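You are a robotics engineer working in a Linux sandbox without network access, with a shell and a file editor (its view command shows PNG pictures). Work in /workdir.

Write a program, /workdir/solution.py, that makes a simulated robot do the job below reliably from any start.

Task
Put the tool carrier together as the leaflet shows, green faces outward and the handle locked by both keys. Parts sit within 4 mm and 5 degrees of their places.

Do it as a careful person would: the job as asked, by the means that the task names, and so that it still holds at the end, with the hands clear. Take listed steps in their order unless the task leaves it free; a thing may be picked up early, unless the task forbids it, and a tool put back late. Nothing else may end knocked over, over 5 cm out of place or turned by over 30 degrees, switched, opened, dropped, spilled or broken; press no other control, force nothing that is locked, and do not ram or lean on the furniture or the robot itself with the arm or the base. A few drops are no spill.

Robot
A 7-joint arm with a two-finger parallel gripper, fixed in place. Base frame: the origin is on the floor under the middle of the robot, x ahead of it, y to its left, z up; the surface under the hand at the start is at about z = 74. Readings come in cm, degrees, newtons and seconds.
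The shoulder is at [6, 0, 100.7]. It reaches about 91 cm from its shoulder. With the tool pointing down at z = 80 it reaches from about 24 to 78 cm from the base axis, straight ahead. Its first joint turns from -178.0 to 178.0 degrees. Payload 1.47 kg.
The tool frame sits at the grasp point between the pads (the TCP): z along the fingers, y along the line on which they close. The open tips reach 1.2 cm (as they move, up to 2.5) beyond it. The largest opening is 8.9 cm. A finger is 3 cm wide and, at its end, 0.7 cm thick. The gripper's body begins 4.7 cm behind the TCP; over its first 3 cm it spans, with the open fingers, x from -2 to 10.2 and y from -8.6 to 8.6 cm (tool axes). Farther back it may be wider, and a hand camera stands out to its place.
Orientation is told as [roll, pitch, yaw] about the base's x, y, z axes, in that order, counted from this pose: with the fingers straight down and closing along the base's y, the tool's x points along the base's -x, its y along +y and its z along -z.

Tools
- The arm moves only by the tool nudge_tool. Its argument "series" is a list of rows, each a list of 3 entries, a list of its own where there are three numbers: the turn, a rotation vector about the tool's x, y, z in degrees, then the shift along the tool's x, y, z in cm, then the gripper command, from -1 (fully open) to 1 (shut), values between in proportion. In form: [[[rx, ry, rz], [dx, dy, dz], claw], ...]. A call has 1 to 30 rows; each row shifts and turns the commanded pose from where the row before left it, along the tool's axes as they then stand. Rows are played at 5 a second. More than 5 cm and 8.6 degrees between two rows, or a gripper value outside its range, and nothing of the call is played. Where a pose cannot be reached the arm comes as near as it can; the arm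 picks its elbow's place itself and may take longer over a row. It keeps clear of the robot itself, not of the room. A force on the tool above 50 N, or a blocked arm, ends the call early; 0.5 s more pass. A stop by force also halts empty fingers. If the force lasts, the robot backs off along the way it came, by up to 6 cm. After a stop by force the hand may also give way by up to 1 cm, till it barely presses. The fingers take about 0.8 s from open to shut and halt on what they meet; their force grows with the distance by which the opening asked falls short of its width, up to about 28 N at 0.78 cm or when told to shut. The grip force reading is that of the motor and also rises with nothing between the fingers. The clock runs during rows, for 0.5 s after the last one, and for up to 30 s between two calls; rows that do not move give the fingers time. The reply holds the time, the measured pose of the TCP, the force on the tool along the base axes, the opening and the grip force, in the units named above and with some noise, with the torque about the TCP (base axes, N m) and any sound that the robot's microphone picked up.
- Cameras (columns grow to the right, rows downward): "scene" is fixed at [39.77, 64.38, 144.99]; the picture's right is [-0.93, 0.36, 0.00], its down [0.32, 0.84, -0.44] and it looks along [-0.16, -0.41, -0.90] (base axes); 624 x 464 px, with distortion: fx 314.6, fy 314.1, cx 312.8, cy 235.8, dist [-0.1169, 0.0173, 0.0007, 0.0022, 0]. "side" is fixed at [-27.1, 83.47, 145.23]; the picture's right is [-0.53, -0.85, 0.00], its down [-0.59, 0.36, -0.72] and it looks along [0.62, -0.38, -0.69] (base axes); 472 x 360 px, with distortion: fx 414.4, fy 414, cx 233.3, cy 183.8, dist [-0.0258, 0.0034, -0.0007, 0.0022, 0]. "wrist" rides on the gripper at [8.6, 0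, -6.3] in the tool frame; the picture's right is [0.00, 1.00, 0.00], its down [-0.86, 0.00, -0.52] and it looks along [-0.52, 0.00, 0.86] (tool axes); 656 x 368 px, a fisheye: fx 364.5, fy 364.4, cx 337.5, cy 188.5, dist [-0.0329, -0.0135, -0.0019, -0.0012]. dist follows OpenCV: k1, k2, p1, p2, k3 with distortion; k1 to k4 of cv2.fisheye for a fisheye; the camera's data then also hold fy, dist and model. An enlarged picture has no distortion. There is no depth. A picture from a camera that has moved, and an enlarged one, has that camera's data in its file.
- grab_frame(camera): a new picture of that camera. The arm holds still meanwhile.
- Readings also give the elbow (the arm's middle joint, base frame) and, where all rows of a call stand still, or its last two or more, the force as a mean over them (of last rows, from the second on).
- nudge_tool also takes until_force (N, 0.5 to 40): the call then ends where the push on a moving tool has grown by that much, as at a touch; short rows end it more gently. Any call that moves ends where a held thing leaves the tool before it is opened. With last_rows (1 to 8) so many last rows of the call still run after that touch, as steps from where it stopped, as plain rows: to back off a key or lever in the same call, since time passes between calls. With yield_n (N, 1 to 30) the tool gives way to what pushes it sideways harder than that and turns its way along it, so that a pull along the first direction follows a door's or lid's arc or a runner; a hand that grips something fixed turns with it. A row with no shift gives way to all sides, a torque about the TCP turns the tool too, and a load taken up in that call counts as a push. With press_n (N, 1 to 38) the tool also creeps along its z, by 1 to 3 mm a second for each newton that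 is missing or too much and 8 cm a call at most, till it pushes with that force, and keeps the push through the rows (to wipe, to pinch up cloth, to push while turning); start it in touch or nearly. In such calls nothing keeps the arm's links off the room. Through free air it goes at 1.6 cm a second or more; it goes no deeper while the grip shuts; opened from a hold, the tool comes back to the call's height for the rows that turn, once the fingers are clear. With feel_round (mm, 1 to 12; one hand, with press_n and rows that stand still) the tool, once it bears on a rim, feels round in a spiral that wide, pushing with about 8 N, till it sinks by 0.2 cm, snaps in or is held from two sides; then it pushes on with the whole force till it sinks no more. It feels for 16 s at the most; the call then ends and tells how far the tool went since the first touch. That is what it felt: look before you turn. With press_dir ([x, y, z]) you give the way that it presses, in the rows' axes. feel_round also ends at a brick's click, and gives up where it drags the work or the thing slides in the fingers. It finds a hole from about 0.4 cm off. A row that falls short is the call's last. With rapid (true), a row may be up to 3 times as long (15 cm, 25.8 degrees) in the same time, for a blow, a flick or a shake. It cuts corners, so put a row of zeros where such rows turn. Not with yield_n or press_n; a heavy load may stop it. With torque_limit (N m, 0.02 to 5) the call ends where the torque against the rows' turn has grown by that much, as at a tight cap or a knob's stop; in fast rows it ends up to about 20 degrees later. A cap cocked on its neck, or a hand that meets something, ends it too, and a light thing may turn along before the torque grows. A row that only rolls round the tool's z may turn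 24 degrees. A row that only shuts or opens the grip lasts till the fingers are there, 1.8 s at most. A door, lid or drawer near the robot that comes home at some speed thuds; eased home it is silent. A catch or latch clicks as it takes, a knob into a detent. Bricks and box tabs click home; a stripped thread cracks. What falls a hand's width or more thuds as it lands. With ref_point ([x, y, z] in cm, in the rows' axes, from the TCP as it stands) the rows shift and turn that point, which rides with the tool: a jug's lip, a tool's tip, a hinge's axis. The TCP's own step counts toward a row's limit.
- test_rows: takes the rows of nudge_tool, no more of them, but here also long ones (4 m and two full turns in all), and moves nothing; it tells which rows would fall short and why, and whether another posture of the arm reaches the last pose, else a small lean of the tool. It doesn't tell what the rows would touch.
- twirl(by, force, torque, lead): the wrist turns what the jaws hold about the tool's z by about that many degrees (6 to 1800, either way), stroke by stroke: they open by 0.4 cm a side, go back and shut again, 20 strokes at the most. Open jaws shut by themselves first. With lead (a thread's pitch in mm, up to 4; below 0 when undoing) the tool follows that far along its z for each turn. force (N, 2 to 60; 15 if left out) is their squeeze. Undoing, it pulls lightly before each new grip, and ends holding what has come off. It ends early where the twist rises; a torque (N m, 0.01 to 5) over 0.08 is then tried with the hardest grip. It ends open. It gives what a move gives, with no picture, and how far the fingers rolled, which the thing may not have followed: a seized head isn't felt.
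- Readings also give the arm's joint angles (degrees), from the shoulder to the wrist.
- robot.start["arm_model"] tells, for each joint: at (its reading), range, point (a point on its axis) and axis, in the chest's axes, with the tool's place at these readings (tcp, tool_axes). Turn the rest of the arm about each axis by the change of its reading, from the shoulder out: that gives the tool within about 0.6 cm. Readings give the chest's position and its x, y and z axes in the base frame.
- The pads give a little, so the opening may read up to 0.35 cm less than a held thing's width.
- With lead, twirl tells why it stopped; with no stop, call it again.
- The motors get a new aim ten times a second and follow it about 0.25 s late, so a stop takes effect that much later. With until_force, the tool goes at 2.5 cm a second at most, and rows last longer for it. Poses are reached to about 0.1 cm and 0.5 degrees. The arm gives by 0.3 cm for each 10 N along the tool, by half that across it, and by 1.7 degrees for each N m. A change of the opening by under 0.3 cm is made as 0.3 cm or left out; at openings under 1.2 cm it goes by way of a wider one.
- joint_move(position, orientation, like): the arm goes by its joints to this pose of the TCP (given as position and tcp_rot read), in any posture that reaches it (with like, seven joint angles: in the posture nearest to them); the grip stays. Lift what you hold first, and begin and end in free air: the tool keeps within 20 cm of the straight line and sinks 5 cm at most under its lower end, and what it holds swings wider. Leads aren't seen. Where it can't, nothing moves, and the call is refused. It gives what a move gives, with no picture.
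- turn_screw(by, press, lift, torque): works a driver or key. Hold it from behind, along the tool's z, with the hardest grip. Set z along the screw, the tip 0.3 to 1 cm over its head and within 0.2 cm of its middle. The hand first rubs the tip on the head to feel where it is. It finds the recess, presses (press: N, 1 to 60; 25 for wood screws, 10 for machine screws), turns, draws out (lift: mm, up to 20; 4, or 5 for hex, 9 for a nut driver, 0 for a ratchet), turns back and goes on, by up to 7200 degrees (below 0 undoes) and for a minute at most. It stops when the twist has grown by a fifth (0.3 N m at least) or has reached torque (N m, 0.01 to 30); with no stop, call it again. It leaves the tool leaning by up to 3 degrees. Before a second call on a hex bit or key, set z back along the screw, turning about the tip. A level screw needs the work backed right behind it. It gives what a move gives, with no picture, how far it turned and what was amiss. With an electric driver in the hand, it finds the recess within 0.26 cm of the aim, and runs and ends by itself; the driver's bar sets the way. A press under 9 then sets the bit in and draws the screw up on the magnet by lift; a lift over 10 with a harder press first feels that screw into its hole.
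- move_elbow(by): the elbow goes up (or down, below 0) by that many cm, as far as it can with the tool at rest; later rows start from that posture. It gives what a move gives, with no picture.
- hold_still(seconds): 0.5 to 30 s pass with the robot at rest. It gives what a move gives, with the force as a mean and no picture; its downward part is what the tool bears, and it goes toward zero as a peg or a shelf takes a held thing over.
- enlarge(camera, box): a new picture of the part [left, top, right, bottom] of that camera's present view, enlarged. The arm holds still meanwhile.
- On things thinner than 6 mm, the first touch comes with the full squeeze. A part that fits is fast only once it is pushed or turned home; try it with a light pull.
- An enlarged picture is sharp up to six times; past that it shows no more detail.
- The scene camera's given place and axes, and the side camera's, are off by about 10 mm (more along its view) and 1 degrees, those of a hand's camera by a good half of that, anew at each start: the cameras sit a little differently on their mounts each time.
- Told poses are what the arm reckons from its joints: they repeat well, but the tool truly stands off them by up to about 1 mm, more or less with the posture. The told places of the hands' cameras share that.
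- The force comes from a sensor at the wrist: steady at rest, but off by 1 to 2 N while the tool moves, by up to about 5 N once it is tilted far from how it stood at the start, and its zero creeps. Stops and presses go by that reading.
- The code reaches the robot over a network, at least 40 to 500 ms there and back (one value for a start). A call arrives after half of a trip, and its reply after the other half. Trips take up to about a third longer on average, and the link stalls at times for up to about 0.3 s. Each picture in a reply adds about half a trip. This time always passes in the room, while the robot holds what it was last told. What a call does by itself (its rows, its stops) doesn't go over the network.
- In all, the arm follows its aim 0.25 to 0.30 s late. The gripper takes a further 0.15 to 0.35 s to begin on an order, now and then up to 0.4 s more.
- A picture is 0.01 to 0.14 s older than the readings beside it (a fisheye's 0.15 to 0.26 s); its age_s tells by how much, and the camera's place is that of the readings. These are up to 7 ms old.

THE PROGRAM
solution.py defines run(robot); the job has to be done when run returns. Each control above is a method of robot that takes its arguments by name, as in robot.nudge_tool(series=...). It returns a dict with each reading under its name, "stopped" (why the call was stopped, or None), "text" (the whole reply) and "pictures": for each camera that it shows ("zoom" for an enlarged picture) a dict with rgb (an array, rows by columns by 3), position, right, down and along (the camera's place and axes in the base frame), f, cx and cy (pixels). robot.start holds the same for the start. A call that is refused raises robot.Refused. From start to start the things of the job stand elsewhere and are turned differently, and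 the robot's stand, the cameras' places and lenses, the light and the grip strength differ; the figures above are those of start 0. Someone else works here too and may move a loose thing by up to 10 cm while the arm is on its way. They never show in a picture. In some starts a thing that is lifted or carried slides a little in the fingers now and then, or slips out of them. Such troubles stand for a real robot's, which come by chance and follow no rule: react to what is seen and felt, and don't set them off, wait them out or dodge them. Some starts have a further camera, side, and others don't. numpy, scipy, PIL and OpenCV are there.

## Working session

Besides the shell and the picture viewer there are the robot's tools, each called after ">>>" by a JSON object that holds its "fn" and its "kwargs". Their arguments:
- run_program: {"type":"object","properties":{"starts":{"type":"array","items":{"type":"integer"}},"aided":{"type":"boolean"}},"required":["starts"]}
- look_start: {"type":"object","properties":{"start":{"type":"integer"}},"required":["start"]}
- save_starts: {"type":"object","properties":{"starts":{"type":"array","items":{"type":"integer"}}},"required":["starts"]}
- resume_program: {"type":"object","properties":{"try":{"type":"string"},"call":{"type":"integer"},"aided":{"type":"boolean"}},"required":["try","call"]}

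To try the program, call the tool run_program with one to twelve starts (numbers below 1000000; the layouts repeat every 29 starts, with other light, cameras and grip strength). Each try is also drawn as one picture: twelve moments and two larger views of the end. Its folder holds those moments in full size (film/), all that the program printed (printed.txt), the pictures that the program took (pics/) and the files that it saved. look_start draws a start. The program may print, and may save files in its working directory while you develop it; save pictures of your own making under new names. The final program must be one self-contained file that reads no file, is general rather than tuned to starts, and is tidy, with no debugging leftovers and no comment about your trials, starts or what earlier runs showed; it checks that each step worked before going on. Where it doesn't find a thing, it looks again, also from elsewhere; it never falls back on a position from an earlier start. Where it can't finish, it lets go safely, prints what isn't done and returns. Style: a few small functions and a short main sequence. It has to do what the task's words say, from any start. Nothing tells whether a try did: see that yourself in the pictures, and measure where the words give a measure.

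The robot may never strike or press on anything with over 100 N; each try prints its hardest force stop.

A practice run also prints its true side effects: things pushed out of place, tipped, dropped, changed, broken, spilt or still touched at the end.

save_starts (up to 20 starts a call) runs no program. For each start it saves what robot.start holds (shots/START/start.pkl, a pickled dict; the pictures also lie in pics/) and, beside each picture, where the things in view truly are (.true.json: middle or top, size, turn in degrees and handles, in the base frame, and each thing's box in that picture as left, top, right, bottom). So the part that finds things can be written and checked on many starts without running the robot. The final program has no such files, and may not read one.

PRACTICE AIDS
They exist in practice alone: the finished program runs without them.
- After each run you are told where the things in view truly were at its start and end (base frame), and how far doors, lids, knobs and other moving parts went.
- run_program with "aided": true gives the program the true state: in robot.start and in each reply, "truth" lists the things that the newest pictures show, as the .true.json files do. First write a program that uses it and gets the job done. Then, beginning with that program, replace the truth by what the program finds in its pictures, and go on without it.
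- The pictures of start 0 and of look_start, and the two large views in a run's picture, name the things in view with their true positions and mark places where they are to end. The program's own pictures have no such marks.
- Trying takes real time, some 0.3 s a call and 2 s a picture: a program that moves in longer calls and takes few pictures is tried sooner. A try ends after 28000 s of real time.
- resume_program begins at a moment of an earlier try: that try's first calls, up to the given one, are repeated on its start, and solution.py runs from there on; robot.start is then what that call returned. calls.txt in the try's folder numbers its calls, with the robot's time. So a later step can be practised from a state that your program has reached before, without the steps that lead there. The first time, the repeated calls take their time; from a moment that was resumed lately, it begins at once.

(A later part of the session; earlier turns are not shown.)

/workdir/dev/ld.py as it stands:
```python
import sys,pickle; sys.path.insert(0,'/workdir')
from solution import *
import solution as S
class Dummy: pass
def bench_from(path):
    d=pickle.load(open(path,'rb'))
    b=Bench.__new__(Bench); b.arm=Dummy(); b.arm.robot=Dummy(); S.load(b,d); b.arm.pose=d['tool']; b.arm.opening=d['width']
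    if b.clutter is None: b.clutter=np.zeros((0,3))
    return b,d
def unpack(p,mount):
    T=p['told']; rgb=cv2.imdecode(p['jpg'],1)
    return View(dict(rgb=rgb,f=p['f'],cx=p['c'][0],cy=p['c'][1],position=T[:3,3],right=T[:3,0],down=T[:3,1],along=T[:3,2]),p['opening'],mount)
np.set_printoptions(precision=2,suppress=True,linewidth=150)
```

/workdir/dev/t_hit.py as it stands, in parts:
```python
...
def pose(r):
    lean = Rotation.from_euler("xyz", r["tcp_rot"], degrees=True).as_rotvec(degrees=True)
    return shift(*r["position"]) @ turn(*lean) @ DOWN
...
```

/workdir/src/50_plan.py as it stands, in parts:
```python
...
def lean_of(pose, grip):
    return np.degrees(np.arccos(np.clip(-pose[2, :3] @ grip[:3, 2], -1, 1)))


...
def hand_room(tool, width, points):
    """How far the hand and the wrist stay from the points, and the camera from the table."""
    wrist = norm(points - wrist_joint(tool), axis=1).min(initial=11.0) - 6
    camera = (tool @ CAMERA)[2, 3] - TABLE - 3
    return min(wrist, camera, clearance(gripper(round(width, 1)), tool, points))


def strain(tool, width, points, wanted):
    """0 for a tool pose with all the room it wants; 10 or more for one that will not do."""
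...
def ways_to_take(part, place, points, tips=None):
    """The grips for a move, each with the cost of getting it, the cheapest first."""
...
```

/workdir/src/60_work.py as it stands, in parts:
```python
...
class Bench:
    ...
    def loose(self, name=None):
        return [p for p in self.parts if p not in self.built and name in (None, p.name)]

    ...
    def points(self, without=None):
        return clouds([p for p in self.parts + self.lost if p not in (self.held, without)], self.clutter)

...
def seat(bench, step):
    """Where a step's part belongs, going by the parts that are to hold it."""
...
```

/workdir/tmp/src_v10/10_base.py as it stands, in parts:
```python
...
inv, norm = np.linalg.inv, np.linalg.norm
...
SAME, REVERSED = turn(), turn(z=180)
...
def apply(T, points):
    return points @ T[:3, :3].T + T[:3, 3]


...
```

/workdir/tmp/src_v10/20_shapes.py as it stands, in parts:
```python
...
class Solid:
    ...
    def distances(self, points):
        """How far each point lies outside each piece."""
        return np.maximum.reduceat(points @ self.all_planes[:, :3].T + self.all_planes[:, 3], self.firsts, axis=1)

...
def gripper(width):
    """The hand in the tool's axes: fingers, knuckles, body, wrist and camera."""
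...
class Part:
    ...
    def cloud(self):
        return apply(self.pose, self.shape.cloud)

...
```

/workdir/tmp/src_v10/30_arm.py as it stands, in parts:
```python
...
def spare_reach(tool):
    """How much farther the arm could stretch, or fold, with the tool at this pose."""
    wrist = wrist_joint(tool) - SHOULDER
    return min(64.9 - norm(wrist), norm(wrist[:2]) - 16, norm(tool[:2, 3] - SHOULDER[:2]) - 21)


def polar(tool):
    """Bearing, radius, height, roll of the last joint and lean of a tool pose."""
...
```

```bash
cd /workdir; grep -h "pressed" runs/058_*/log.txt | awk '{print $2,$3,$4}' | sed 's/\[.*//' | sort | tr '\n' ';'; echo; awk '/== state 11 /{f=1} /== state T5 /{f=0} f' runs/058_start63/log.txt | grep -v -E "   go|confirm|elbow|also |slide|  bar |refit end" | cut -c1-200 | head -150
```

```text
bit holder -0.08;bit holder -0.10;bit holder -0.12;bit holder -0.13;bit holder -0.15;divider -0.10 ;divider -0.10 ;divider -0.11 ;divider -0.12 ;divider -0.13 ;divider -0.13 ;divider -0.14 ;divider -0.14 ;divider -0.18 ;divider -0.19 ;key -0.05 ;key -0.07 ;key -0.07 ;key -0.08 ;key -0.09 ;key -0.09 ;key -0.11 ;key -0.11 ;key -0.17 ;side -0.08 ;side -0.10 ;side -0.10 ;side -0.11 ;side -0.11 ;side -0.12 ;side -0.13 ;side -0.13 ;side -0.14 ;side -0.15 ;
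== state 11 call 510 time 1220.20 cpu 60
pick key 0.94 [0.35 0.   7.2 ] [0. 0. 1.] 1.70 0 [46.52 35.96 81.7  95.28  7.96  0.73]
  sight key [ 0.06  0.07 -0.   -0.02  0.    0.05]
  there key 0.68 #76
  there key 0.78 #77
  grip 0.79 0.80 [ 0.1 -0.6  0.5]
   STOP 519 stopped in row 8: the held thing left the tool; the commanded pose is now the measured one
   SOUND 519 t position: [-0.02, -0.01, 100.7]
chest axes: [[1.0, 0.0, 0.0], [0.0, 1.0, 0.0], [0.0, 0.0, 1.0]]
heard: thud
stopped in row 8: the held thing left the tool; the commanded pose is now the measured one
TROUBLE 11 the key slipped out of the fingers
== state T3 call 519 time 1240.60 cpu 61
tour 4 call 560
carrier [(0.86), (0.87), (0.57), (0.52), (0.73), (0.86), (0.92), (0.77), (0.79), (0.78), (0.88)]
  unwind [-17.6, -24.4, 57.5, 128.0, 11.7, 69.6, 105.8] ((0.06856316465231514), (0.20901955917922999))
hunt [('key', (0.84))]
hunt [('key', (0.81))]
mount [ 0.29 -0.3   0.65  0.49 -0.21  0.72] 14 missing []
  STOCK key [27.05 30.14 76.95] [1.   0.01 0.  ] err 0.00 tilt 89.87 89.87
  STOCK key [34.05 30.24 77.15] [-0.12 -0.25  0.96] err 0.00 tilt 16.03 16.03
  inspect handle bar 0.88 moved [-0.02  0.02  0.08 -0.15 -0.02 -0.07] off [-0.    0.   -0.    0.57  0.03  0.03] #78
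   refit handle bar 5.00 9.00 6.40 10.80 [-0.02  0.01  0.04 -0.03 -0.37  0.08] 
== state 11 call 582 time 1408.60 cpu 100
pick key 0.83 [0.35 0.   7.2 ] [-0.12 -0.25  0.96] 2.80 0 [46.11 42.42 81.34 94.87 13.44 15.8 ]
  sight key [-0.05 -0.02 -0.01 -0.06  0.03 -0.1 ]
  there key 0.68 #79
  there key 0.79 #80
  grip 0.79 0.80 [-0.1 -1.1  0.9]
   refit key 7.40 11.40 19.00 23.00 [ 0.09 -0.02 -0.1  -0.   -0.17  0.  ] 
  measure 0.51 [-0.09  0.07 -0.01  0.02  0.09 -0.  ] carrier [-0.04  0.05 -0.    0.01 -0.01  0.03] #81
  lower [ 0.    0.07 -0.01  0.12 -0.   -0.05] [ 0.2 -0.4  0.6]
   refit key 15.58 36.40 27.40 35.80 [ 0.1   0.01 -0.07  0.    1.6   0.  ] 
  measure 0.57 [-0.12  0.08 -0.    0.02  0.23 -0.  ] carrier [-0.02  0.   -0.    0.01 -0.01  0.04] #82
  lower [ 0.    0.    0.01  0.12  0.14 -0.09] [ 0.  -0.6  1.5]
  pressed key -0.09 [-1.  -1.3  5.3]
  inspect key 0.76 moved [-0.04 -0.02  0.02 -0.17 -0.31 -0.04] off [-0.01  0.02  0.01 -0.17 -0.31 -0.02] #83
   refit key 20.80 28.00 4.40 9.40 [ 0.02 -0.01  0.06  0.   -0.87  0.28] 
== state 12 call 608 time 1467.90 cpu 103
parking key 11.39
pick key 1.05 [1.8  0.   4.65] [1.   0.01 0.  ] 2.80 0 [54.97 38.61 78.75 -2.88  0.1  14.88]
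  sight key [ 0.    0.06 -0.07  0.48  0.    0.  ]
  there key 0.64 #84
  there key 0.79 #85
  grip 0.79 0.80 [ 0.5 -0.2  1. ]
   refit key 22.22 58.80 31.25 55.00 [-0.14 -0.01  0.15 -0.   -2.18  0.  ] 
  measure 0.11 [ 0.14  0.02  0.04  0.   -1.05  0.  ] carrier [-0.1  -0.11  0.    0.   -0.   -0.26] #86
   STOP 622 stopped in row 8: the force on the tool changed by as much as was asked; the commanded pos
  lower [ 0.03  0.05 -0.01  0.2   0.27  0.  ] [ 0.4 -0.5  0.8]
parking key 9.88
pick key 0.00 [1.48 0.   4.4 ] [1. 0. 0.] 2.80 0 [ 55.29  48.53  76.68 -91.89   0.    -0.  ]
  sight key [-0.    0.01  0.21  0.09 -0.   -0.  ]
  there key 0.82 #87
  there key 0.82 #88
  grip 0.79 0.80 [ 0.4 -0.5  0.6]
   refit key 4 8 4 8 [-0.03  0.    0.02  0.    0.5  -0.  ] 
  measure 0.75 [ 0.04 -0.01  0.    0.    0.93  0.  ] carrier [-0. -0. -0. -0.  0.  0.] #89
   STOP 642 stopped in row 8: the force on the tool changed by as much as was asked; the commanded pos
  lower [ 0.11  0.03  0.02 -0.01  0.07 -0.1 ] [ 0.3 -0.5  1.2]
parking key 9.85
pick key 0.00 [1.48 0.   4.4 ] [1. 0. 0.] 2.80 0 [  55.08   51.04   76.68 -131.38    0.     -0.  ]
  sight key [-0.    0.07  0.07 -0.12 -0.    0.  ]
  there key 0.82 #90
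  there key 0.79 #91
  grip 0.79 0.80 [ 0.4 -0.4  0.5]
   refit key 4 8 4 8 [ 0.02 -0.   -0.02 -0.   -0.04  0.  ] 
  measure 0.76 [-0.02 -0.01 -0.01  0.    0.89  0.  ] carrier [-0. -0. -0. -0.  0. -0.] #92
   STOP 661 stopped in row 8: the force on the tool changed by as much as was asked; the commanded pos
  lower [ 0.08  0.03 -0.06  0.01  0.01  0.  ] [ 0.5 -0.3  1.2]
parking key 9.85
pick key 0.00 [1.48 0.   4.4 ] [1. 0. 0.] 2.80 0 [  55.08   51.04   76.68 -131.38    0.     -0.  ]
  sight key [-0.    0.06  0.   -0.08 -0.    0.  ]
  there key 0.81 #93
  there key 0.79 #94
  grip 0.79 0.80 [ 0.4 -0.4  0.7]
   refit key 4 8 4 8 [ 0.   -0.   -0.01 -0.    0.18 -0.  ] 
  measure 0.75 [-0.01 -0.03 -0.01  0.    0.97  0.01] carrier [ 0. -0. -0. -0.  0. -0.] #95
   STOP 680 stopped in row 7: the force on the tool changed by as much as was asked; the commanded pos
  lower [ 0.07 -0.01 -0.07  0.01 -0.07  0.2 ] [ 0.3 -0.4  1.1]
parking key 9.85
pick key 0.00 [1.48 0.   4.4 ] [1. 0. 0.] 2.80 0 [  55.08   51.04   76.68 -131.38    0.     -0.  ]
  sight key [-0.    0.01 -0.04 -0.06 -0.    0.  ]
  there key 0.83 #96
  there key 0.80 #97
  grip 0.79 0.80 [ 0.4 -0.5  0.6]
   refit key 4 8 4.40 8.40 [-0.01  0.   -0.01 -0.    0.4  -0.  ] 
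  measure 0.76 [-0.01 -0.03 -0.01  0.    0.83  0.01] carrier [ 0. -0. -0. -0.  0. -0.] #98
   STOP 699 stopped in row 8: the force on the tool changed by as much as was asked; the commanded pos
  lower [ 0.1  -0.01  0.01  0.01 -0.04  0.1 ] [ 0.1 -0.5  1. ]
parking key 9.85
pick key 0.00 [1.48 0.   4.4 ] [1. 0. 0.] 2.80 0 [  55.08   51.04   76.68 -131.38    0.     -0.  ]
  sight key [-0.    0.02  0.03 -0.02 -0.    0.  ]
  there key 0.83 #99
  there key 0.80 #100
  grip 0.79 0.80 [ 0.3 -0.7  0.8]
   refit key 4 8 4 8 [ 0.01 -0.   -0.02 -0.    0.08  0.  ] 
  measure 0.75 [-0.02 -0.01 -0.01  0.    0.42  0.  ] carrier [ 0. -0. -0. -0.  0. -0.] #101
   STOP 718 stopped in row 8: the force on the tool changed by as much as was asked; the commanded pos
  lower [ 0.08 -0.02  0.01  0.   -0.02  0.1 ] [ 0.3 -0.5  1. ]
parking key 9.85
pick key 0.00 [1.48 0.   4.4 ] [1. 0. 0.] 2.80 0 [  55.08   51.04   76.68 -131.38    0.     -0.  ]
  sight key [-0.   -0.03  0.04 -0.07 -0.    0.  ]
  there key 0.83 #102
  there key 0.79 #103
  grip 0.79 0.80 [ 0.1 -0.8  0.7]
   refit key 4 8 4 8 [ 0.04 -0.   -0.05 -0.   -0.2   0.  ] 
  measure 0.75 [-0.04 -0.01 -0.02  0.    0.86  0.  ] carrier [ 0. -0. -0. -0.  0. -0.] #104
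   STOP 737 stopped in row 8: the force on the tool changed by as much as was asked; the commanded pos
  lower [ 0.09 -0.03  0.01  0.01  0.04  0.3 ] [ 0.1 -0.7  1.1]
parking key 9.85
pick key 0.00 [1.48 0.   4.4 ] [1. 0. 0.] 2.80 0 [  55.08   51.04   76.68 -131.38    0.     -0.  ]
  sight key [-0.    0.    0.06 -0.06 -0.    0.  ]
  there key 0.80 #105
  there key 0.81 #106
  grip 0.79 0.80 [ 0.5 -0.4  0.9]
   refit key 5.00 9.00 4.40 8.40 [-0.01  0.   -0.01 -0.    0.41 -0.  ] 
  measure 0.75 [-0.   -0.03 -0.01  0.    0.88  0.01] carrier [ 0. -0. -0.  0.  0. -0.] #107
   STOP 756 stopped in row 8: the force on the tool changed by as much as was asked; the commanded pos
  lower [0.09 0.04 0.07 0.01 0.21 0.3 ] [ 0.6 -0.2  1.4]
parking key 9.85
pick key 0.00 [1.48 0.   4.4 ] [1. 0. 0.] 2.80 0 [  55.08   51.04   76.68 -131.38    0.     -0.  ]
  sight key [-0.    0.02  0.09 -0.14 -0.    0.  ]
  there key 0.83 #108
  there key 0.78 #109
  grip 0.79 0.80 [ 0.4 -0.5  0.8]
   refit key 4 8 4.40 8.40 [ 0.03 -0.   -0.04  0.   -0.04 -0.  ] 
  measure 0.74 [-0.03  0.02 -0.02  0.    1.04 -0.01] carrier [ 0. -0. -0. -0.  0. -0.] #110
   STOP 775 stopped in row 8: the force on the tool changed by as much as was asked; the commanded pos
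  lower [ 0.11 -0.02  0.05 -0.01  0.06  0.1 ] [ 0.6 -0.5  1. ]
parking key 9.85
pick key 0.00 [1.48 0.   4.4 ] [1. 0. 0.] 2.80 0 [  55.08   51.04   76.68 -131.38    0.     -0.  ]
  sight key [-0.    0.06  0.07 -0.12 -0.    0.  ]
  there key 0.83 #111
  there key 0.79 #112
  grip 0.79 0.80 [ 0.5 -0.5  0.9]
   refit key 4 8 4 8 [ 0.03 -0.   -0.03  0.   -0.07 -0.  ] 
  measure 0.74 [-0.01 -0.   -0.01  0.    1.13  0.  ] carrier [ 0.  0. -0.  0. -0.  0.] #113
   STOP 794 stopped in row 7: the force on the tool changed by as much as was asked; the commanded pos
  lower [ 0.09  0.01  0.01  0.01 -0.23  0.2 ] [ 0.5 -0.6  1.4]
TROUBLE 12 the key cannot be got at
== state T4 call 800 time 1823.70 cpu 135
tour 5 call 840
carrier [(0.85), (0.85), (0.57), (0.55), (0.71), (0.82), (0.92), (0.79), (0.8), (0.81), (0.88), (0.72)]
mount [ 0.28 -0.24  0.54  0.52 -0.2   0.72] 14 missing []
  STOCK key [35.72 40.35 75.2 ] [ 1. -0. -0.] err 0.00 tilt 90.00 90.00
  inspect key 0.74 moved [ 0.02 -0.03  0.02 -0.15 -0.16  0.36] off [ 0.01  0.    0.03 -0.46 -0.58 -0.68] #114
   refit key 6.20 11.00 4 8 [ 0.   -0.    0.01 -0.01 -0.18  0.02] 
== state 12 call 844 time 1923.20 cpu 143
parking key 9.85
pick key 0.00 [1.48 0.   4.4 ] [ 1. -0. -0.] 2.80 0 [  55.     51.16   76.69 -131.2     0.      0.  ]
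```

```bash
cd /workdir/dev; cat > t_key.py <<'E'
from ld import *
b,d=bench_from('../runs/058_start63/stateT4.pkl')
key=b.loose('key')[0]; place=seat(b,12); pts=b.points(key)
print(key.pose, place, sep='\n')
ways=ways_to_take(key,place,pts)
for w in ways[:14]:
    print('take %.2f'%w.cost, 'lean %.0f %.0f'%(lean_of(key.pose,w.pose),lean_of(place,w.pose)), w.pose[:3,3], polar(key.pose@w.pose), 'room',hand_room(key.pose@w.pose,w.opening,pts), 'low',apply(key.pose@w.pose, gripper(round(w.opening,1)).corners)[:, 2].min())
    for f in (SAME,REVERSED):
        T=place@f@w.pose; g=gripper(round(w.thickness+.5,1))
        worst=min(((g.distances(apply(inv(T),p.cloud())).min(),p.name,g.distances(apply(inv(T),p.cloud())).min(0).argmin()) for p in b.built))
        print('      put %.2f'%strain(T,w.thickness+.5,pts,.7), polar(T), 'spare %.1f'%spare_reach(T), worst)
E
python3 t_key.py
```

```text
[[ 0.    0.97 -0.24 36.26]
 [-0.    0.24  0.97 37.58]
 [ 1.    0.    0.   75.2 ]
 [ 0.    0.    0.    1.  ]]
[[ 0.69 -0.73  0.   54.53]
 [ 0.73  0.69  0.   35.01]
 [ 0.    0.    1.   84.61]
 [ 0.    0.    0.    1.  ]]
take 0.80 lean 45 45 [1.84 0.   5.08] [  55.64   51.5    77.04 -131.94  -33.47   30.08] room 2.0 low 74.17903770540273
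      put 20.00 [36.13 61.65 89.69 10.61 -8.29 44.23] spare -9.5 (np.float64(-0.6554197055645886), 'end', np.int64(1))
      put 20.00 [  35.46   58.03   89.69 -168.72    8.8   -44.13] spare 19.5 (np.float64(-0.6423825113401896), 'end', np.int64(5))
take 0.82 lean 52 38 [1.74 0.   5.16] [  55.71   51.55   76.94 -132.01  -38.64   34.8 ] room 2.0 low 74.17786892049385
      put 20.00 [36.12 61.55 89.77 10.63 -7.01 37.35] spare -6.8 (np.float64(-0.6554197055645655), 'end', np.int64(1))
      put 20.00 [  35.48   58.13   89.77 -168.74    7.42  -37.27] spare 21.2 (np.float64(-0.6423825113401914), 'end', np.int64(5))
take 0.82 lean 38 52 [1.9  0.   4.99] [  55.57   51.44   77.1  -131.87  -28.3    25.36] room 2.0 low 74.1800717589405
      put 20.00 [36.15 61.71 89.6  10.6  -9.57 51.11] spare -11.9 (np.float64(-0.6554197055645744), 'end', np.int64(1))
      put 20.00 [  35.45   57.97   89.6  -168.71   10.18  -50.99] spare 18.1 (np.float64(-0.6423825113401861), 'end', np.int64(5))
take 1.55 lean 45 45 [2.09 0.   5.08] [  55.64   51.5    77.29 -131.94  -33.47   30.08] room 2.0 low 74.42903770540273
      put 20.00 [36.18 61.9  89.69 10.57 -8.25 44.24] spare -9.7 (np.float64(-0.6554197055645709), 'end', np.int64(1))
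      put 20.00 [  35.42   57.79   89.69 -168.67    8.84  -44.12] spare 19.2 (np.float64(-0.6423825113401879), 'end', np.int64(5))
take 1.57 lean 52 38 [1.99 0.   5.16] [  55.71   51.55   77.19 -132.01  -38.64   34.8 ] room 2.0 low 74.42786892049385
      put 20.00 [36.16 61.79 89.77 10.59 -6.98 37.35] spare -7.1 (np.float64(-0.6554197055645762), 'end', np.int64(1))
      put 20.00 [  35.44   57.89   89.77 -168.69    7.45  -37.26] spare 21.0 (np.float64(-0.6423825113402039), 'end', np.int64(5))
take 1.57 lean 38 52 [2.15 0.   4.99] [  55.57   51.44   77.35 -131.87  -28.3    25.36] room 2.0 low 74.4300717589405
      put 20.00 [36.19 61.96 89.6  10.56 -9.53 51.12] spare -12.2 (np.float64(-0.655419705564578), 'end', np.int64(1))
      put 20.00 [  35.4    57.73   89.6  -168.66   10.23  -50.98] spare 17.9 (np.float64(-0.6423825113401896), 'end', np.int64(5))
take 2.30 lean 45 45 [2.34 0.   5.08] [  55.64   51.5    77.54 -131.94  -33.47   30.08] room 2.0 low 74.67903770540273
      put 20.00 [36.22 62.14 89.69 10.53 -8.22 44.24] spare -10.0 (np.float64(-0.549261185759919), 'end', np.int64(1))
      put 20.00 [  35.37   57.54   89.69 -168.62    8.88  -44.12] spare 19.0 (np.float64(-0.5431866484366648), 'end', np.int64(5))
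take 2.32 lean 38 52 [2.4  0.   4.99] [  55.57   51.44   77.6  -131.87  -28.3    25.36] room 2.0 low 74.6800717589405
      put 20.00 [36.23 62.2  89.6  10.52 -9.49 51.13] spare -12.4 (np.float64(-0.6131169811784603), 'end', np.int64(1))
      put 20.00 [  35.36   57.48   89.6  -168.61   10.27  -50.98] spare 17.6 (np.float64(-0.5844347812087193), 'end', np.int64(5))
take 2.32 lean 52 38 [2.24 0.   5.16] [  55.71   51.55   77.44 -132.01  -38.64   34.8 ] room 2.0 low 74.67786892049385
      put 20.00 [36.2  62.04 89.77 10.54 -6.95 37.36] spare -7.3 (np.float64(-0.5442566497829677), 'end', np.int64(1))
      put 20.00 [  35.39   57.64   89.77 -168.64    7.48  -37.26] spare 20.7 (np.float64(-0.5403970372057305), 'end', np.int64(5))
take 3.19 lean 38 52 [2.4  0.   4.99] [ 55.57  51.44  77.6   48.13 -28.3   25.36] room 0.26866756943415737 low 74.6800717589405
      put 20.00 [  36.23   62.2    89.6  -169.48   -9.49   51.13] spare -12.4 (np.float64(-0.6131169811784674), 'end', np.int64(5))
      put 12.43 [ 35.36  57.48  89.6   11.39  10.27 -50.98] spare 17.6 (np.float64(-0.5844347812087246), 'end', np.int64(1))
take 11.94 lean 38 52 [1.9  0.   4.99] [ 55.57  51.44  77.1   48.13 -28.3   25.36] room -0.23133243056584263 low 74.1800717589405
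      put 20.00 [  36.15   61.71   89.6  -169.4    -9.57   51.11] spare -11.9 (np.float64(-0.6554197055645762), 'end', np.int64(5))
      put 12.52 [ 35.45  57.97  89.6   11.29  10.18 -50.99] spare 18.1 (np.float64(-0.6423825113401914), 'end', np.int64(1))
take 12.56 lean 38 52 [2.15 0.   4.99] [ 55.57  51.44  77.35  48.13 -28.3   25.36] room 0.01866756943415737 low 74.4300717589405
      put 20.00 [  36.19   61.96   89.6  -169.44   -9.53   51.12] spare -12.2 (np.float64(-0.6554197055645602), 'end', np.int64(5))
      put 12.52 [ 35.4   57.73  89.6   11.34  10.23 -50.98] spare 17.9 (np.float64(-0.6423825113401932), 'end', np.int64(1))
take 12.60 lean 45 45 [1.84 0.   5.08] [ 55.64  51.5   77.04  48.06 -33.47  30.08] room -1.593860571810012 low 74.17903770540273
      put 20.00 [  36.13   61.65   89.69 -169.39   -8.29   44.23] spare -9.5 (np.float64(-0.655419705564578), 'end', np.int64(5))
      put 12.49 [ 35.46  58.03  89.69  11.28   8.8  -44.13] spare 19.5 (np.float64(-0.6423825113401861), 'end', np.int64(1))
take 13.22 lean 45 45 [2.09 0.   5.08] [ 55.64  51.5   77.29  48.06 -33.47  30.08] room -1.343860571810012 low 74.42903770540273
      put 20.00 [  36.18   61.9    89.69 -169.43   -8.25   44.24] spare -9.7 (np.float64(-0.6554197055645797), 'end', np.int64(5))
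      put 12.49 [ 35.42  57.79  89.69  11.33   8.84 -44.12] spare 19.2 (np.float64(-0.6423825113401843), 'end', np.int64(1))
```

```bash
cd /workdir; wc -l src/*.py; cat src/build.sh; cat src/10_base.py src/20_shapes.py
```

```text
    90 src/10_base.py
     8 src/15_note.py
   180 src/20_shapes.py
   120 src/30_arm.py
   589 src/40_see.py
   381 src/50_plan.py
   716 src/60_work.py
    26 src/hooks_bar.py
   117 src/hooks_dev.py
    18 src/hooks_elbow.py
    17 src/hooks_hand.py
    21 src/hooks_ramp.py
    17 src/hooks_survey.py
  2300 total
#!/bin/bash
# build.sh [resume-tuple] [until] [max troubles]
cd /workdir/src; (cat [0-9]*.py; echo "RESUME = ${1:-None}"; echo "UNTIL = ${2:-13}"; echo "MAX_TROUBLES = ${3:-5}"; echo "DROPS = ${4:-()}"; echo "DROP_SHARE = ${5:-0.7}"; cat hooks_dev.py) > /workdir/solution.py; python3 -m py_compile /workdir/solution.py
"""Puts the wooden tool carrier together in the order of its leaflet.

Lengths are in cm, angles in degrees, and a pose is a 4 x 4 matrix in the base frame.
"""
from collections import namedtuple
from contextlib import suppress
from functools import lru_cache
from itertools import combinations, permutations, product

import cv2
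import numpy as np
from scipy import fft, ndimage
from scipy.optimize import least_squares
from scipy.spatial import ConvexHull, cKDTree
from scipy.spatial.transform import Rotation

inv, norm = np.linalg.inv, np.linalg.norm

TABLE = 74.0
SHOULDER = np.array([6.0, 0.0, 100.7])
FULL_OPEN = 8.88
DOWN = np.diag([-1.0, 1.0, -1.0, 1.0])
CAMERA = np.array([[0, -0.8561, -0.5168, 8.635], [1, 0, 0, 0], [0, -0.5168, 0.8561, -6.32], [0, 0, 0, 1]])


class Trouble(Exception):
    """A step did not work."""


# ---------------------------------------------------------------- poses

def shift(x=0.0, y=0.0, z=0.0):
    T = np.eye(4)
    T[:3, 3] = x, y, z
    return T


def turn(x=0.0, y=0.0, z=0.0):
    T = np.eye(4)
    T[:3, :3] = Rotation.from_rotvec([x, y, z], degrees=True).as_matrix()
    return T


SAME, REVERSED = turn(), turn(z=180)


def twist(v):
    return shift(*v[:3]) @ turn(*v[3:])


def untwist(T):
    return np.r_[T[:3, 3], Rotation.from_matrix(T[:3, :3]).as_rotvec(degrees=True)]


def apply(T, points):
    return points @ T[:3, :3].T + T[:3, 3]


def unit(v):
    return v / (norm(v, axis=-1, keepdims=True) + 1e-12)


def wrap(angle):
    return (angle + 180) % 360 - 180


def heading(v):
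    return np.degrees(np.arctan2(v[1], v[0]))


def gap(A, B):
    """Distance and angle between two poses."""
    v = untwist(inv(A) @ B)
    return norm(v[:3]), norm(v[3:])


def upward(pose):
    """The axis of a part that points up."""
    k = np.argmax(abs(pose[2, :3]))
    return np.sign(pose[2, k]) * np.eye(3)[k]


def upright(pose):
    return upward(pose)[2] > 0


def around(bearing, radius, z):
    return shift(*SHOULDER[:2], z) @ turn(z=bearing) @ shift(radius)


# ---------------------------------------------------------------- shapes

WOOD, GREEN, RED, ANY = range(4)


def slab(profile, y0, y1):
    """Corners of a convex (x, z) profile drawn out along y."""
    return np.array([(x, y, z) for x, z in profile for y in (y0, y1)], float)


def block(x0, x1, y0, y1, z0, z1):
    return slab(product((x0, x1), (z0, z1)), y0, y1)


def pair(corners):
    return [corners, corners * [-1, 1, 1]]


def even(half):
    return half + [(-x, z) for x, z in half]


class Solid:
    """A body of convex pieces, each with a colour."""

    def __init__(self, *groups):
        self.pieces = [p for _, pieces in groups for p in pieces]
        self.colours = [colour for colour, pieces in groups for _ in pieces]
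        self.planes = [np.unique(ConvexHull(p).equations.round(6) + 0.0, axis=0) for p in self.pieces]
        self.corners = np.vstack(self.pieces)
        self.size = np.ptp(self.corners, axis=0)
        self.middle = (self.corners.min(0) + self.corners.max(0)) / 2
        self.firsts = np.cumsum([0] + [len(p) for p in self.planes[:-1]])
        self.all_planes = np.vstack(self.planes)

    def distances(self, points):
        """How far each point lies outside each piece."""
        return np.maximum.reduceat(points @ self.all_planes[:, :3].T + self.all_planes[:, 3], self.firsts, axis=1)

    def hides(self, points, eye):
        """Which points the body hides from the eye."""
        height = points @ self.all_planes[:, :3].T + self.all_planes[:, 3] + 0.02
        slope = (eye - points) @ self.all_planes[:, :3].T + 1e-12
        enter = np.maximum.reduceat(np.where(slope < 0, -height / slope, 0), self.firsts, axis=1)
        leave = np.minimum.reduceat(np.where(slope > 0, -height / slope, 1), self.firsts, axis=1)
        return (np.maximum(enter, 0) < np.minimum(leave, 1)).any(1)


class Shape(Solid):
    """A solid with points along its edges (to see it by) and on its skin (to keep clear of it)."""

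    def __init__(self, *groups, bevel=0.06):
        super().__init__(*groups)
        self.bevel = bevel
        self.edges = np.vstack([self.edge_points(k) for k in range(len(self.pieces))])
        skins = [self.skin_points(k) for k in range(len(self.pieces))]
        self.skin = np.vstack(skins)
        self.skin_colours = np.repeat(self.colours, [len(s) for s in skins])
        self.cloud = np.vstack([self.corners, self.edges[::10, 0], self.skin[:, 0]])

    def edge_points(self, k):
        """Rows of point, direction and the two face normals; seams within one colour are left out."""
        corners, planes, rows = self.pieces[k], self.planes[k], []
        on = abs(corners @ planes[:, :3].T + planes[:, 3]) < 1e-3
        for i, j in combinations(range(len(planes)), 2):
            ends = corners[on[:, i] & on[:, j]]
            if len(ends) == 2 and norm(ends[1] - ends[0]) > 0.38:
                length, way = norm(ends[1] - ends[0]), unit(ends[1] - ends[0])
                for s in np.linspace(0.12, length - 0.12, int(7 + 12 * length ** 0.75)):
                    rows.append([ends[0] + s * way, way, planes[i, :3], planes[j, :3]])
        rows = np.array(rows)
        real = np.ones(len(rows), bool)
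        for a, b in ((rows[:, 2], rows[:, 3]), (rows[:, 3], rows[:, 2])):
            beyond = rows[:, 0] + 0.04 * unit(b - a * (a * b).sum(1, keepdims=True)) - 0.02 * a
            real &= self.distances(beyond)[:, np.equal(self.colours, self.colours[k])].min(1) > 0
        return rows[real]

    def skin_points(self, k):
        """Rows of point and normal."""
        corners, rows = self.pieces[k], []
        spans = zip(corners.min(0), corners.max(0))
        grid = np.array(list(product(*[np.linspace(a + 0.2, b - 0.2, int(1.5 + b - a)) for a, b in spans])))
        for plane in self.planes[k]:
            points = grid - (grid @ plane[:3] + plane[3])[:, None] * plane[:3]
            points = points[np.unique(np.round(points / 0.8), axis=0, return_index=True)[1]]
            bare = self.distances(points + 0.05 * plane[:3]).min(1) > 0
            rows += [[p, plane[:3]] for p in points[bare & (self.distances(points)[:, k] < 1e-3)]]
        return np.array(rows).reshape(-1, 2, 3)


def side_layer(y0, y1, middle):
    return (middle + pair(block(8.57, 10.03, y0, y1, 3.2, 6.4))
            + pair(slab([(10.03, 0), (11.4, 0), (11.4, 6), (11, 6.4), (10.03, 6.4)], y0, y1)))


# Every part stands on z = 0, is longest along x and is gripped across y.
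END = Shape((WOOD, [block(-6.8, 6.8, -0.7, 0.7, 0, 3.2), block(-4.55, 4.55, 0.7, 2.1, 0, 1.2),
                    slab(even([(4.6, 3.2), (4.6, 6.4), (4.3, 7.85), (3.11, 11.5)]), -0.7, 0.7),
                    slab(even([(2.26, 14.1), (2.19, 14.3), (1.45, 15)]), -0.7, 0.7)]
             + pair(slab([(1.1, 11.5), (3.11, 11.5), (2.26, 14.1), (1.1, 14.1)], -0.7, 0.7))
             + pair(slab([(5.87, 3.2), (6.8, 3.2), (6.8, 6.2), (6.6, 6.4), (6.07, 6.4), (5.87, 6.2)], -0.7, 0.7))),
            bevel=0.08)
SLAT = Shape((WOOD, [block(-8.54, 8.54, -1.5, 1.5, 0, 1.4)]))
SIDE = Shape((GREEN, side_layer(-0.6, 0.2, [block(-8.57, 8.57, -0.6, 0.2, 0, 6.4)])),
             (WOOD, side_layer(0.2, 0.6, [slab(even([(2.97, 0), (2.97, 6.23), (2.8, 6.4)]), 0.2, 0.6)]
                               + pair(slab([(3.83, 0), (3.83, 6.23), (4, 6.4), (8.57, 6.4), (8.57, 0)], 0.2, 0.6)))),
             bevel=0.04)
DIVIDER = Shape((WOOD, [block(-5, 5, -0.4, 0.4, 0, 3.2)]
                 + pair(slab([(1.24, 3.2), (1.24, 3.65), (1.39, 3.8), (5, 3.8), (5, 3.2)], -0.4, 0.4))), bevel=0.04)
HOLDER = Shape((RED, [block(-5, 5, -1.2, 1.2, 0.6, 1.6), block(-2.95, 2.95, -1.2, 1.2, 0, 0.6)]
                + pair(block(3.86, 5, -1.2, 1.2, 0, 0.6))), bevel=0.04)
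CHEEK = slab([(0.43, 0), (0.43, 2.08), (0.55, 2.2), (0.9, 2.2), (0.9, 0)], 9.8, 11.1)[:, [1, 0, 2]]
BAR = Shape((RED, [slab(even([(10.03, 0), (10.03, 2.08), (9.91, 2.2)]), -0.9, 0.9)] + pair(CHEEK) + pair(CHEEK * [1, -1, 1])
             + pair(np.vstack([slab([(10.89, 0), (10.89, 2.08), (11.01, 2.2), (12, 2.2), (12, 0)], -0.9, 0.9),
                               block(12, 12.8, -0.65, 0.65, 0.25, 1.95)[4:]]))), bevel=0.1)
KEY = Shape((RED, [np.vstack([block(-1.2, 1.2, -0.3, 0.3, 3.3, 5.5), block(-1.1, 1.1, -0.4, 0.4, 3.3, 5.5),
                              block(-1.1, 1.1, -0.3, 0.3, 3.2, 5.6)]),
                   np.vstack([block(-0.4, 0.4, -0.4, 0.4, 0.6, 3.2), slab([(-0.22, 0), (0.22, 0)], -0.22, 0.22)])]), bevel=0)
STAND = Shape((WOOD, [block(-8.4, 8.4, -3.8, 3.8, 0, 0.5)]
               + [block(-8.4, 8.4, *y, 0.5, 1.9) for y in ((-3.8, -2.88), (-1.93, 1.93), (2.88, 3.8))]
               + [block(*x, y, y + 0.95, 0.5, 1.9) for x in ((-8.4, -7.5), (2.75, 5.92), (6.88, 8.4)) for y in (-2.88, 1.93)]),
              bevel=0.04)
IN_STAND = [(shape, shift(x, y, 0.5)) for shape, x in ((DIVIDER, -2.4), (KEY, 6.4)) for y in (-2.4, 2.4)]
FULL_STAND = Shape((WOOD, [block(-8.4, 8.4, -3.8, 3.8, 0, 1.9)]),
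                   *[(s.colours[0], [apply(T, p) for p in s.pieces]) for s, T in IN_STAND])
LOPSIDED = END, SIDE, STAND, FULL_STAND
KIT = {SIDE: 2, END: 2, STAND: 1, SLAT: 3, BAR: 1, HOLDER: 1, DIVIDER: 2, KEY: 2}
NAMES = {END: "end", SLAT: "slat", SIDE: "side", DIVIDER: "divider", HOLDER: "bit holder", BAR: "handle bar", KEY: "key",
         STAND: "stand", FULL_STAND: "stand"}

# The ways in which a part can lie: upright, upside down and flat; and how it stands on end.
LYING, ON_END = [turn(x=angle) for angle in (0, 180, 90, -90)], [turn(y=90), turn(y=-90)]


def resting(shape, rotation):
    """The pose in which the shape, turned like this, lies about the origin on z = 0."""
    return shift(*-apply(rotation, shape.middle)[:2], -apply(rotation, shape.corners)[:, 2].min()) @ rotation


def tip_depth(width):
    """How far the finger tips stand out beyond the TCP."""
    return np.sqrt(5.5 ** 2 - (width / 2 - 0.83) ** 2) - 2.97


@lru_cache(None)
def gripper(width):
    """The hand in the tool's axes: fingers, knuckles, body, wrist and camera."""
    y, z = width / 2, tip_depth(width)
    knuckle = y + 5.25 - 0.13 * width
    finger = [block(-1.55, 1.55, y, y + 0.7, z - 1.2, z), block(-1.55, 1.55, y, y + 1.5, z - 4.4, z - 0.85),
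              np.vstack([block(-1.55, 1.55, y + 0.3, y + 1.7, z - 6, z - 4), block(-1.55, 1.55, y, y + 3.2, -6, z - 5.9)]),
              block(-0.65, 0.65, y + 2, knuckle, -7.5, z - 6.2 - 0.12 * width)]
    body = [np.vstack([block(-2.5, 2.5, -5.1, 5.1, -6, -4.7), block(-3.75, 3.75, -4.6, 4.6, -15, -14)]),
            block(-3.8, 3.8, -5.2, 5.2, -30, -15), block(-5.6, -3, -1.6, 1.6, -12, -8.3),
            slab([(7.2, -7.7), (8.5, -9.8), (10.75, -8.55), (9.5, -6.5)], -1.25, 1.25),
            slab([(3, -12.7), (3, -11.4), (8, -8.6), (8, -9.5)], -0.5, 0.5)]
    return Solid((ANY, finger + [p * [1, -1, 1] for p in finger] + body))


class Part:
    def __init__(self, name, shape, pose):
        self.name, self.shape, self.pose = name, shape, pose
        self.failed_grips = []

    def cloud(self):
        return apply(self.pose, self.shape.cloud)

    def middle(self):
        return apply(self.pose, self.shape.middle)

    def point(self, x=0.0, y=0.0, z=0.0):
        return apply(self.pose, np.array([x, y, z]))

    def in_stand(self):
        return self.shape in (DIVIDER, KEY) and upright(self.pose) and abs(self.pose[2, 3] - TABLE - 0.5) < 0.3

    def at(self, pose):
        return Part(self.name, self.shape, pose)
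```

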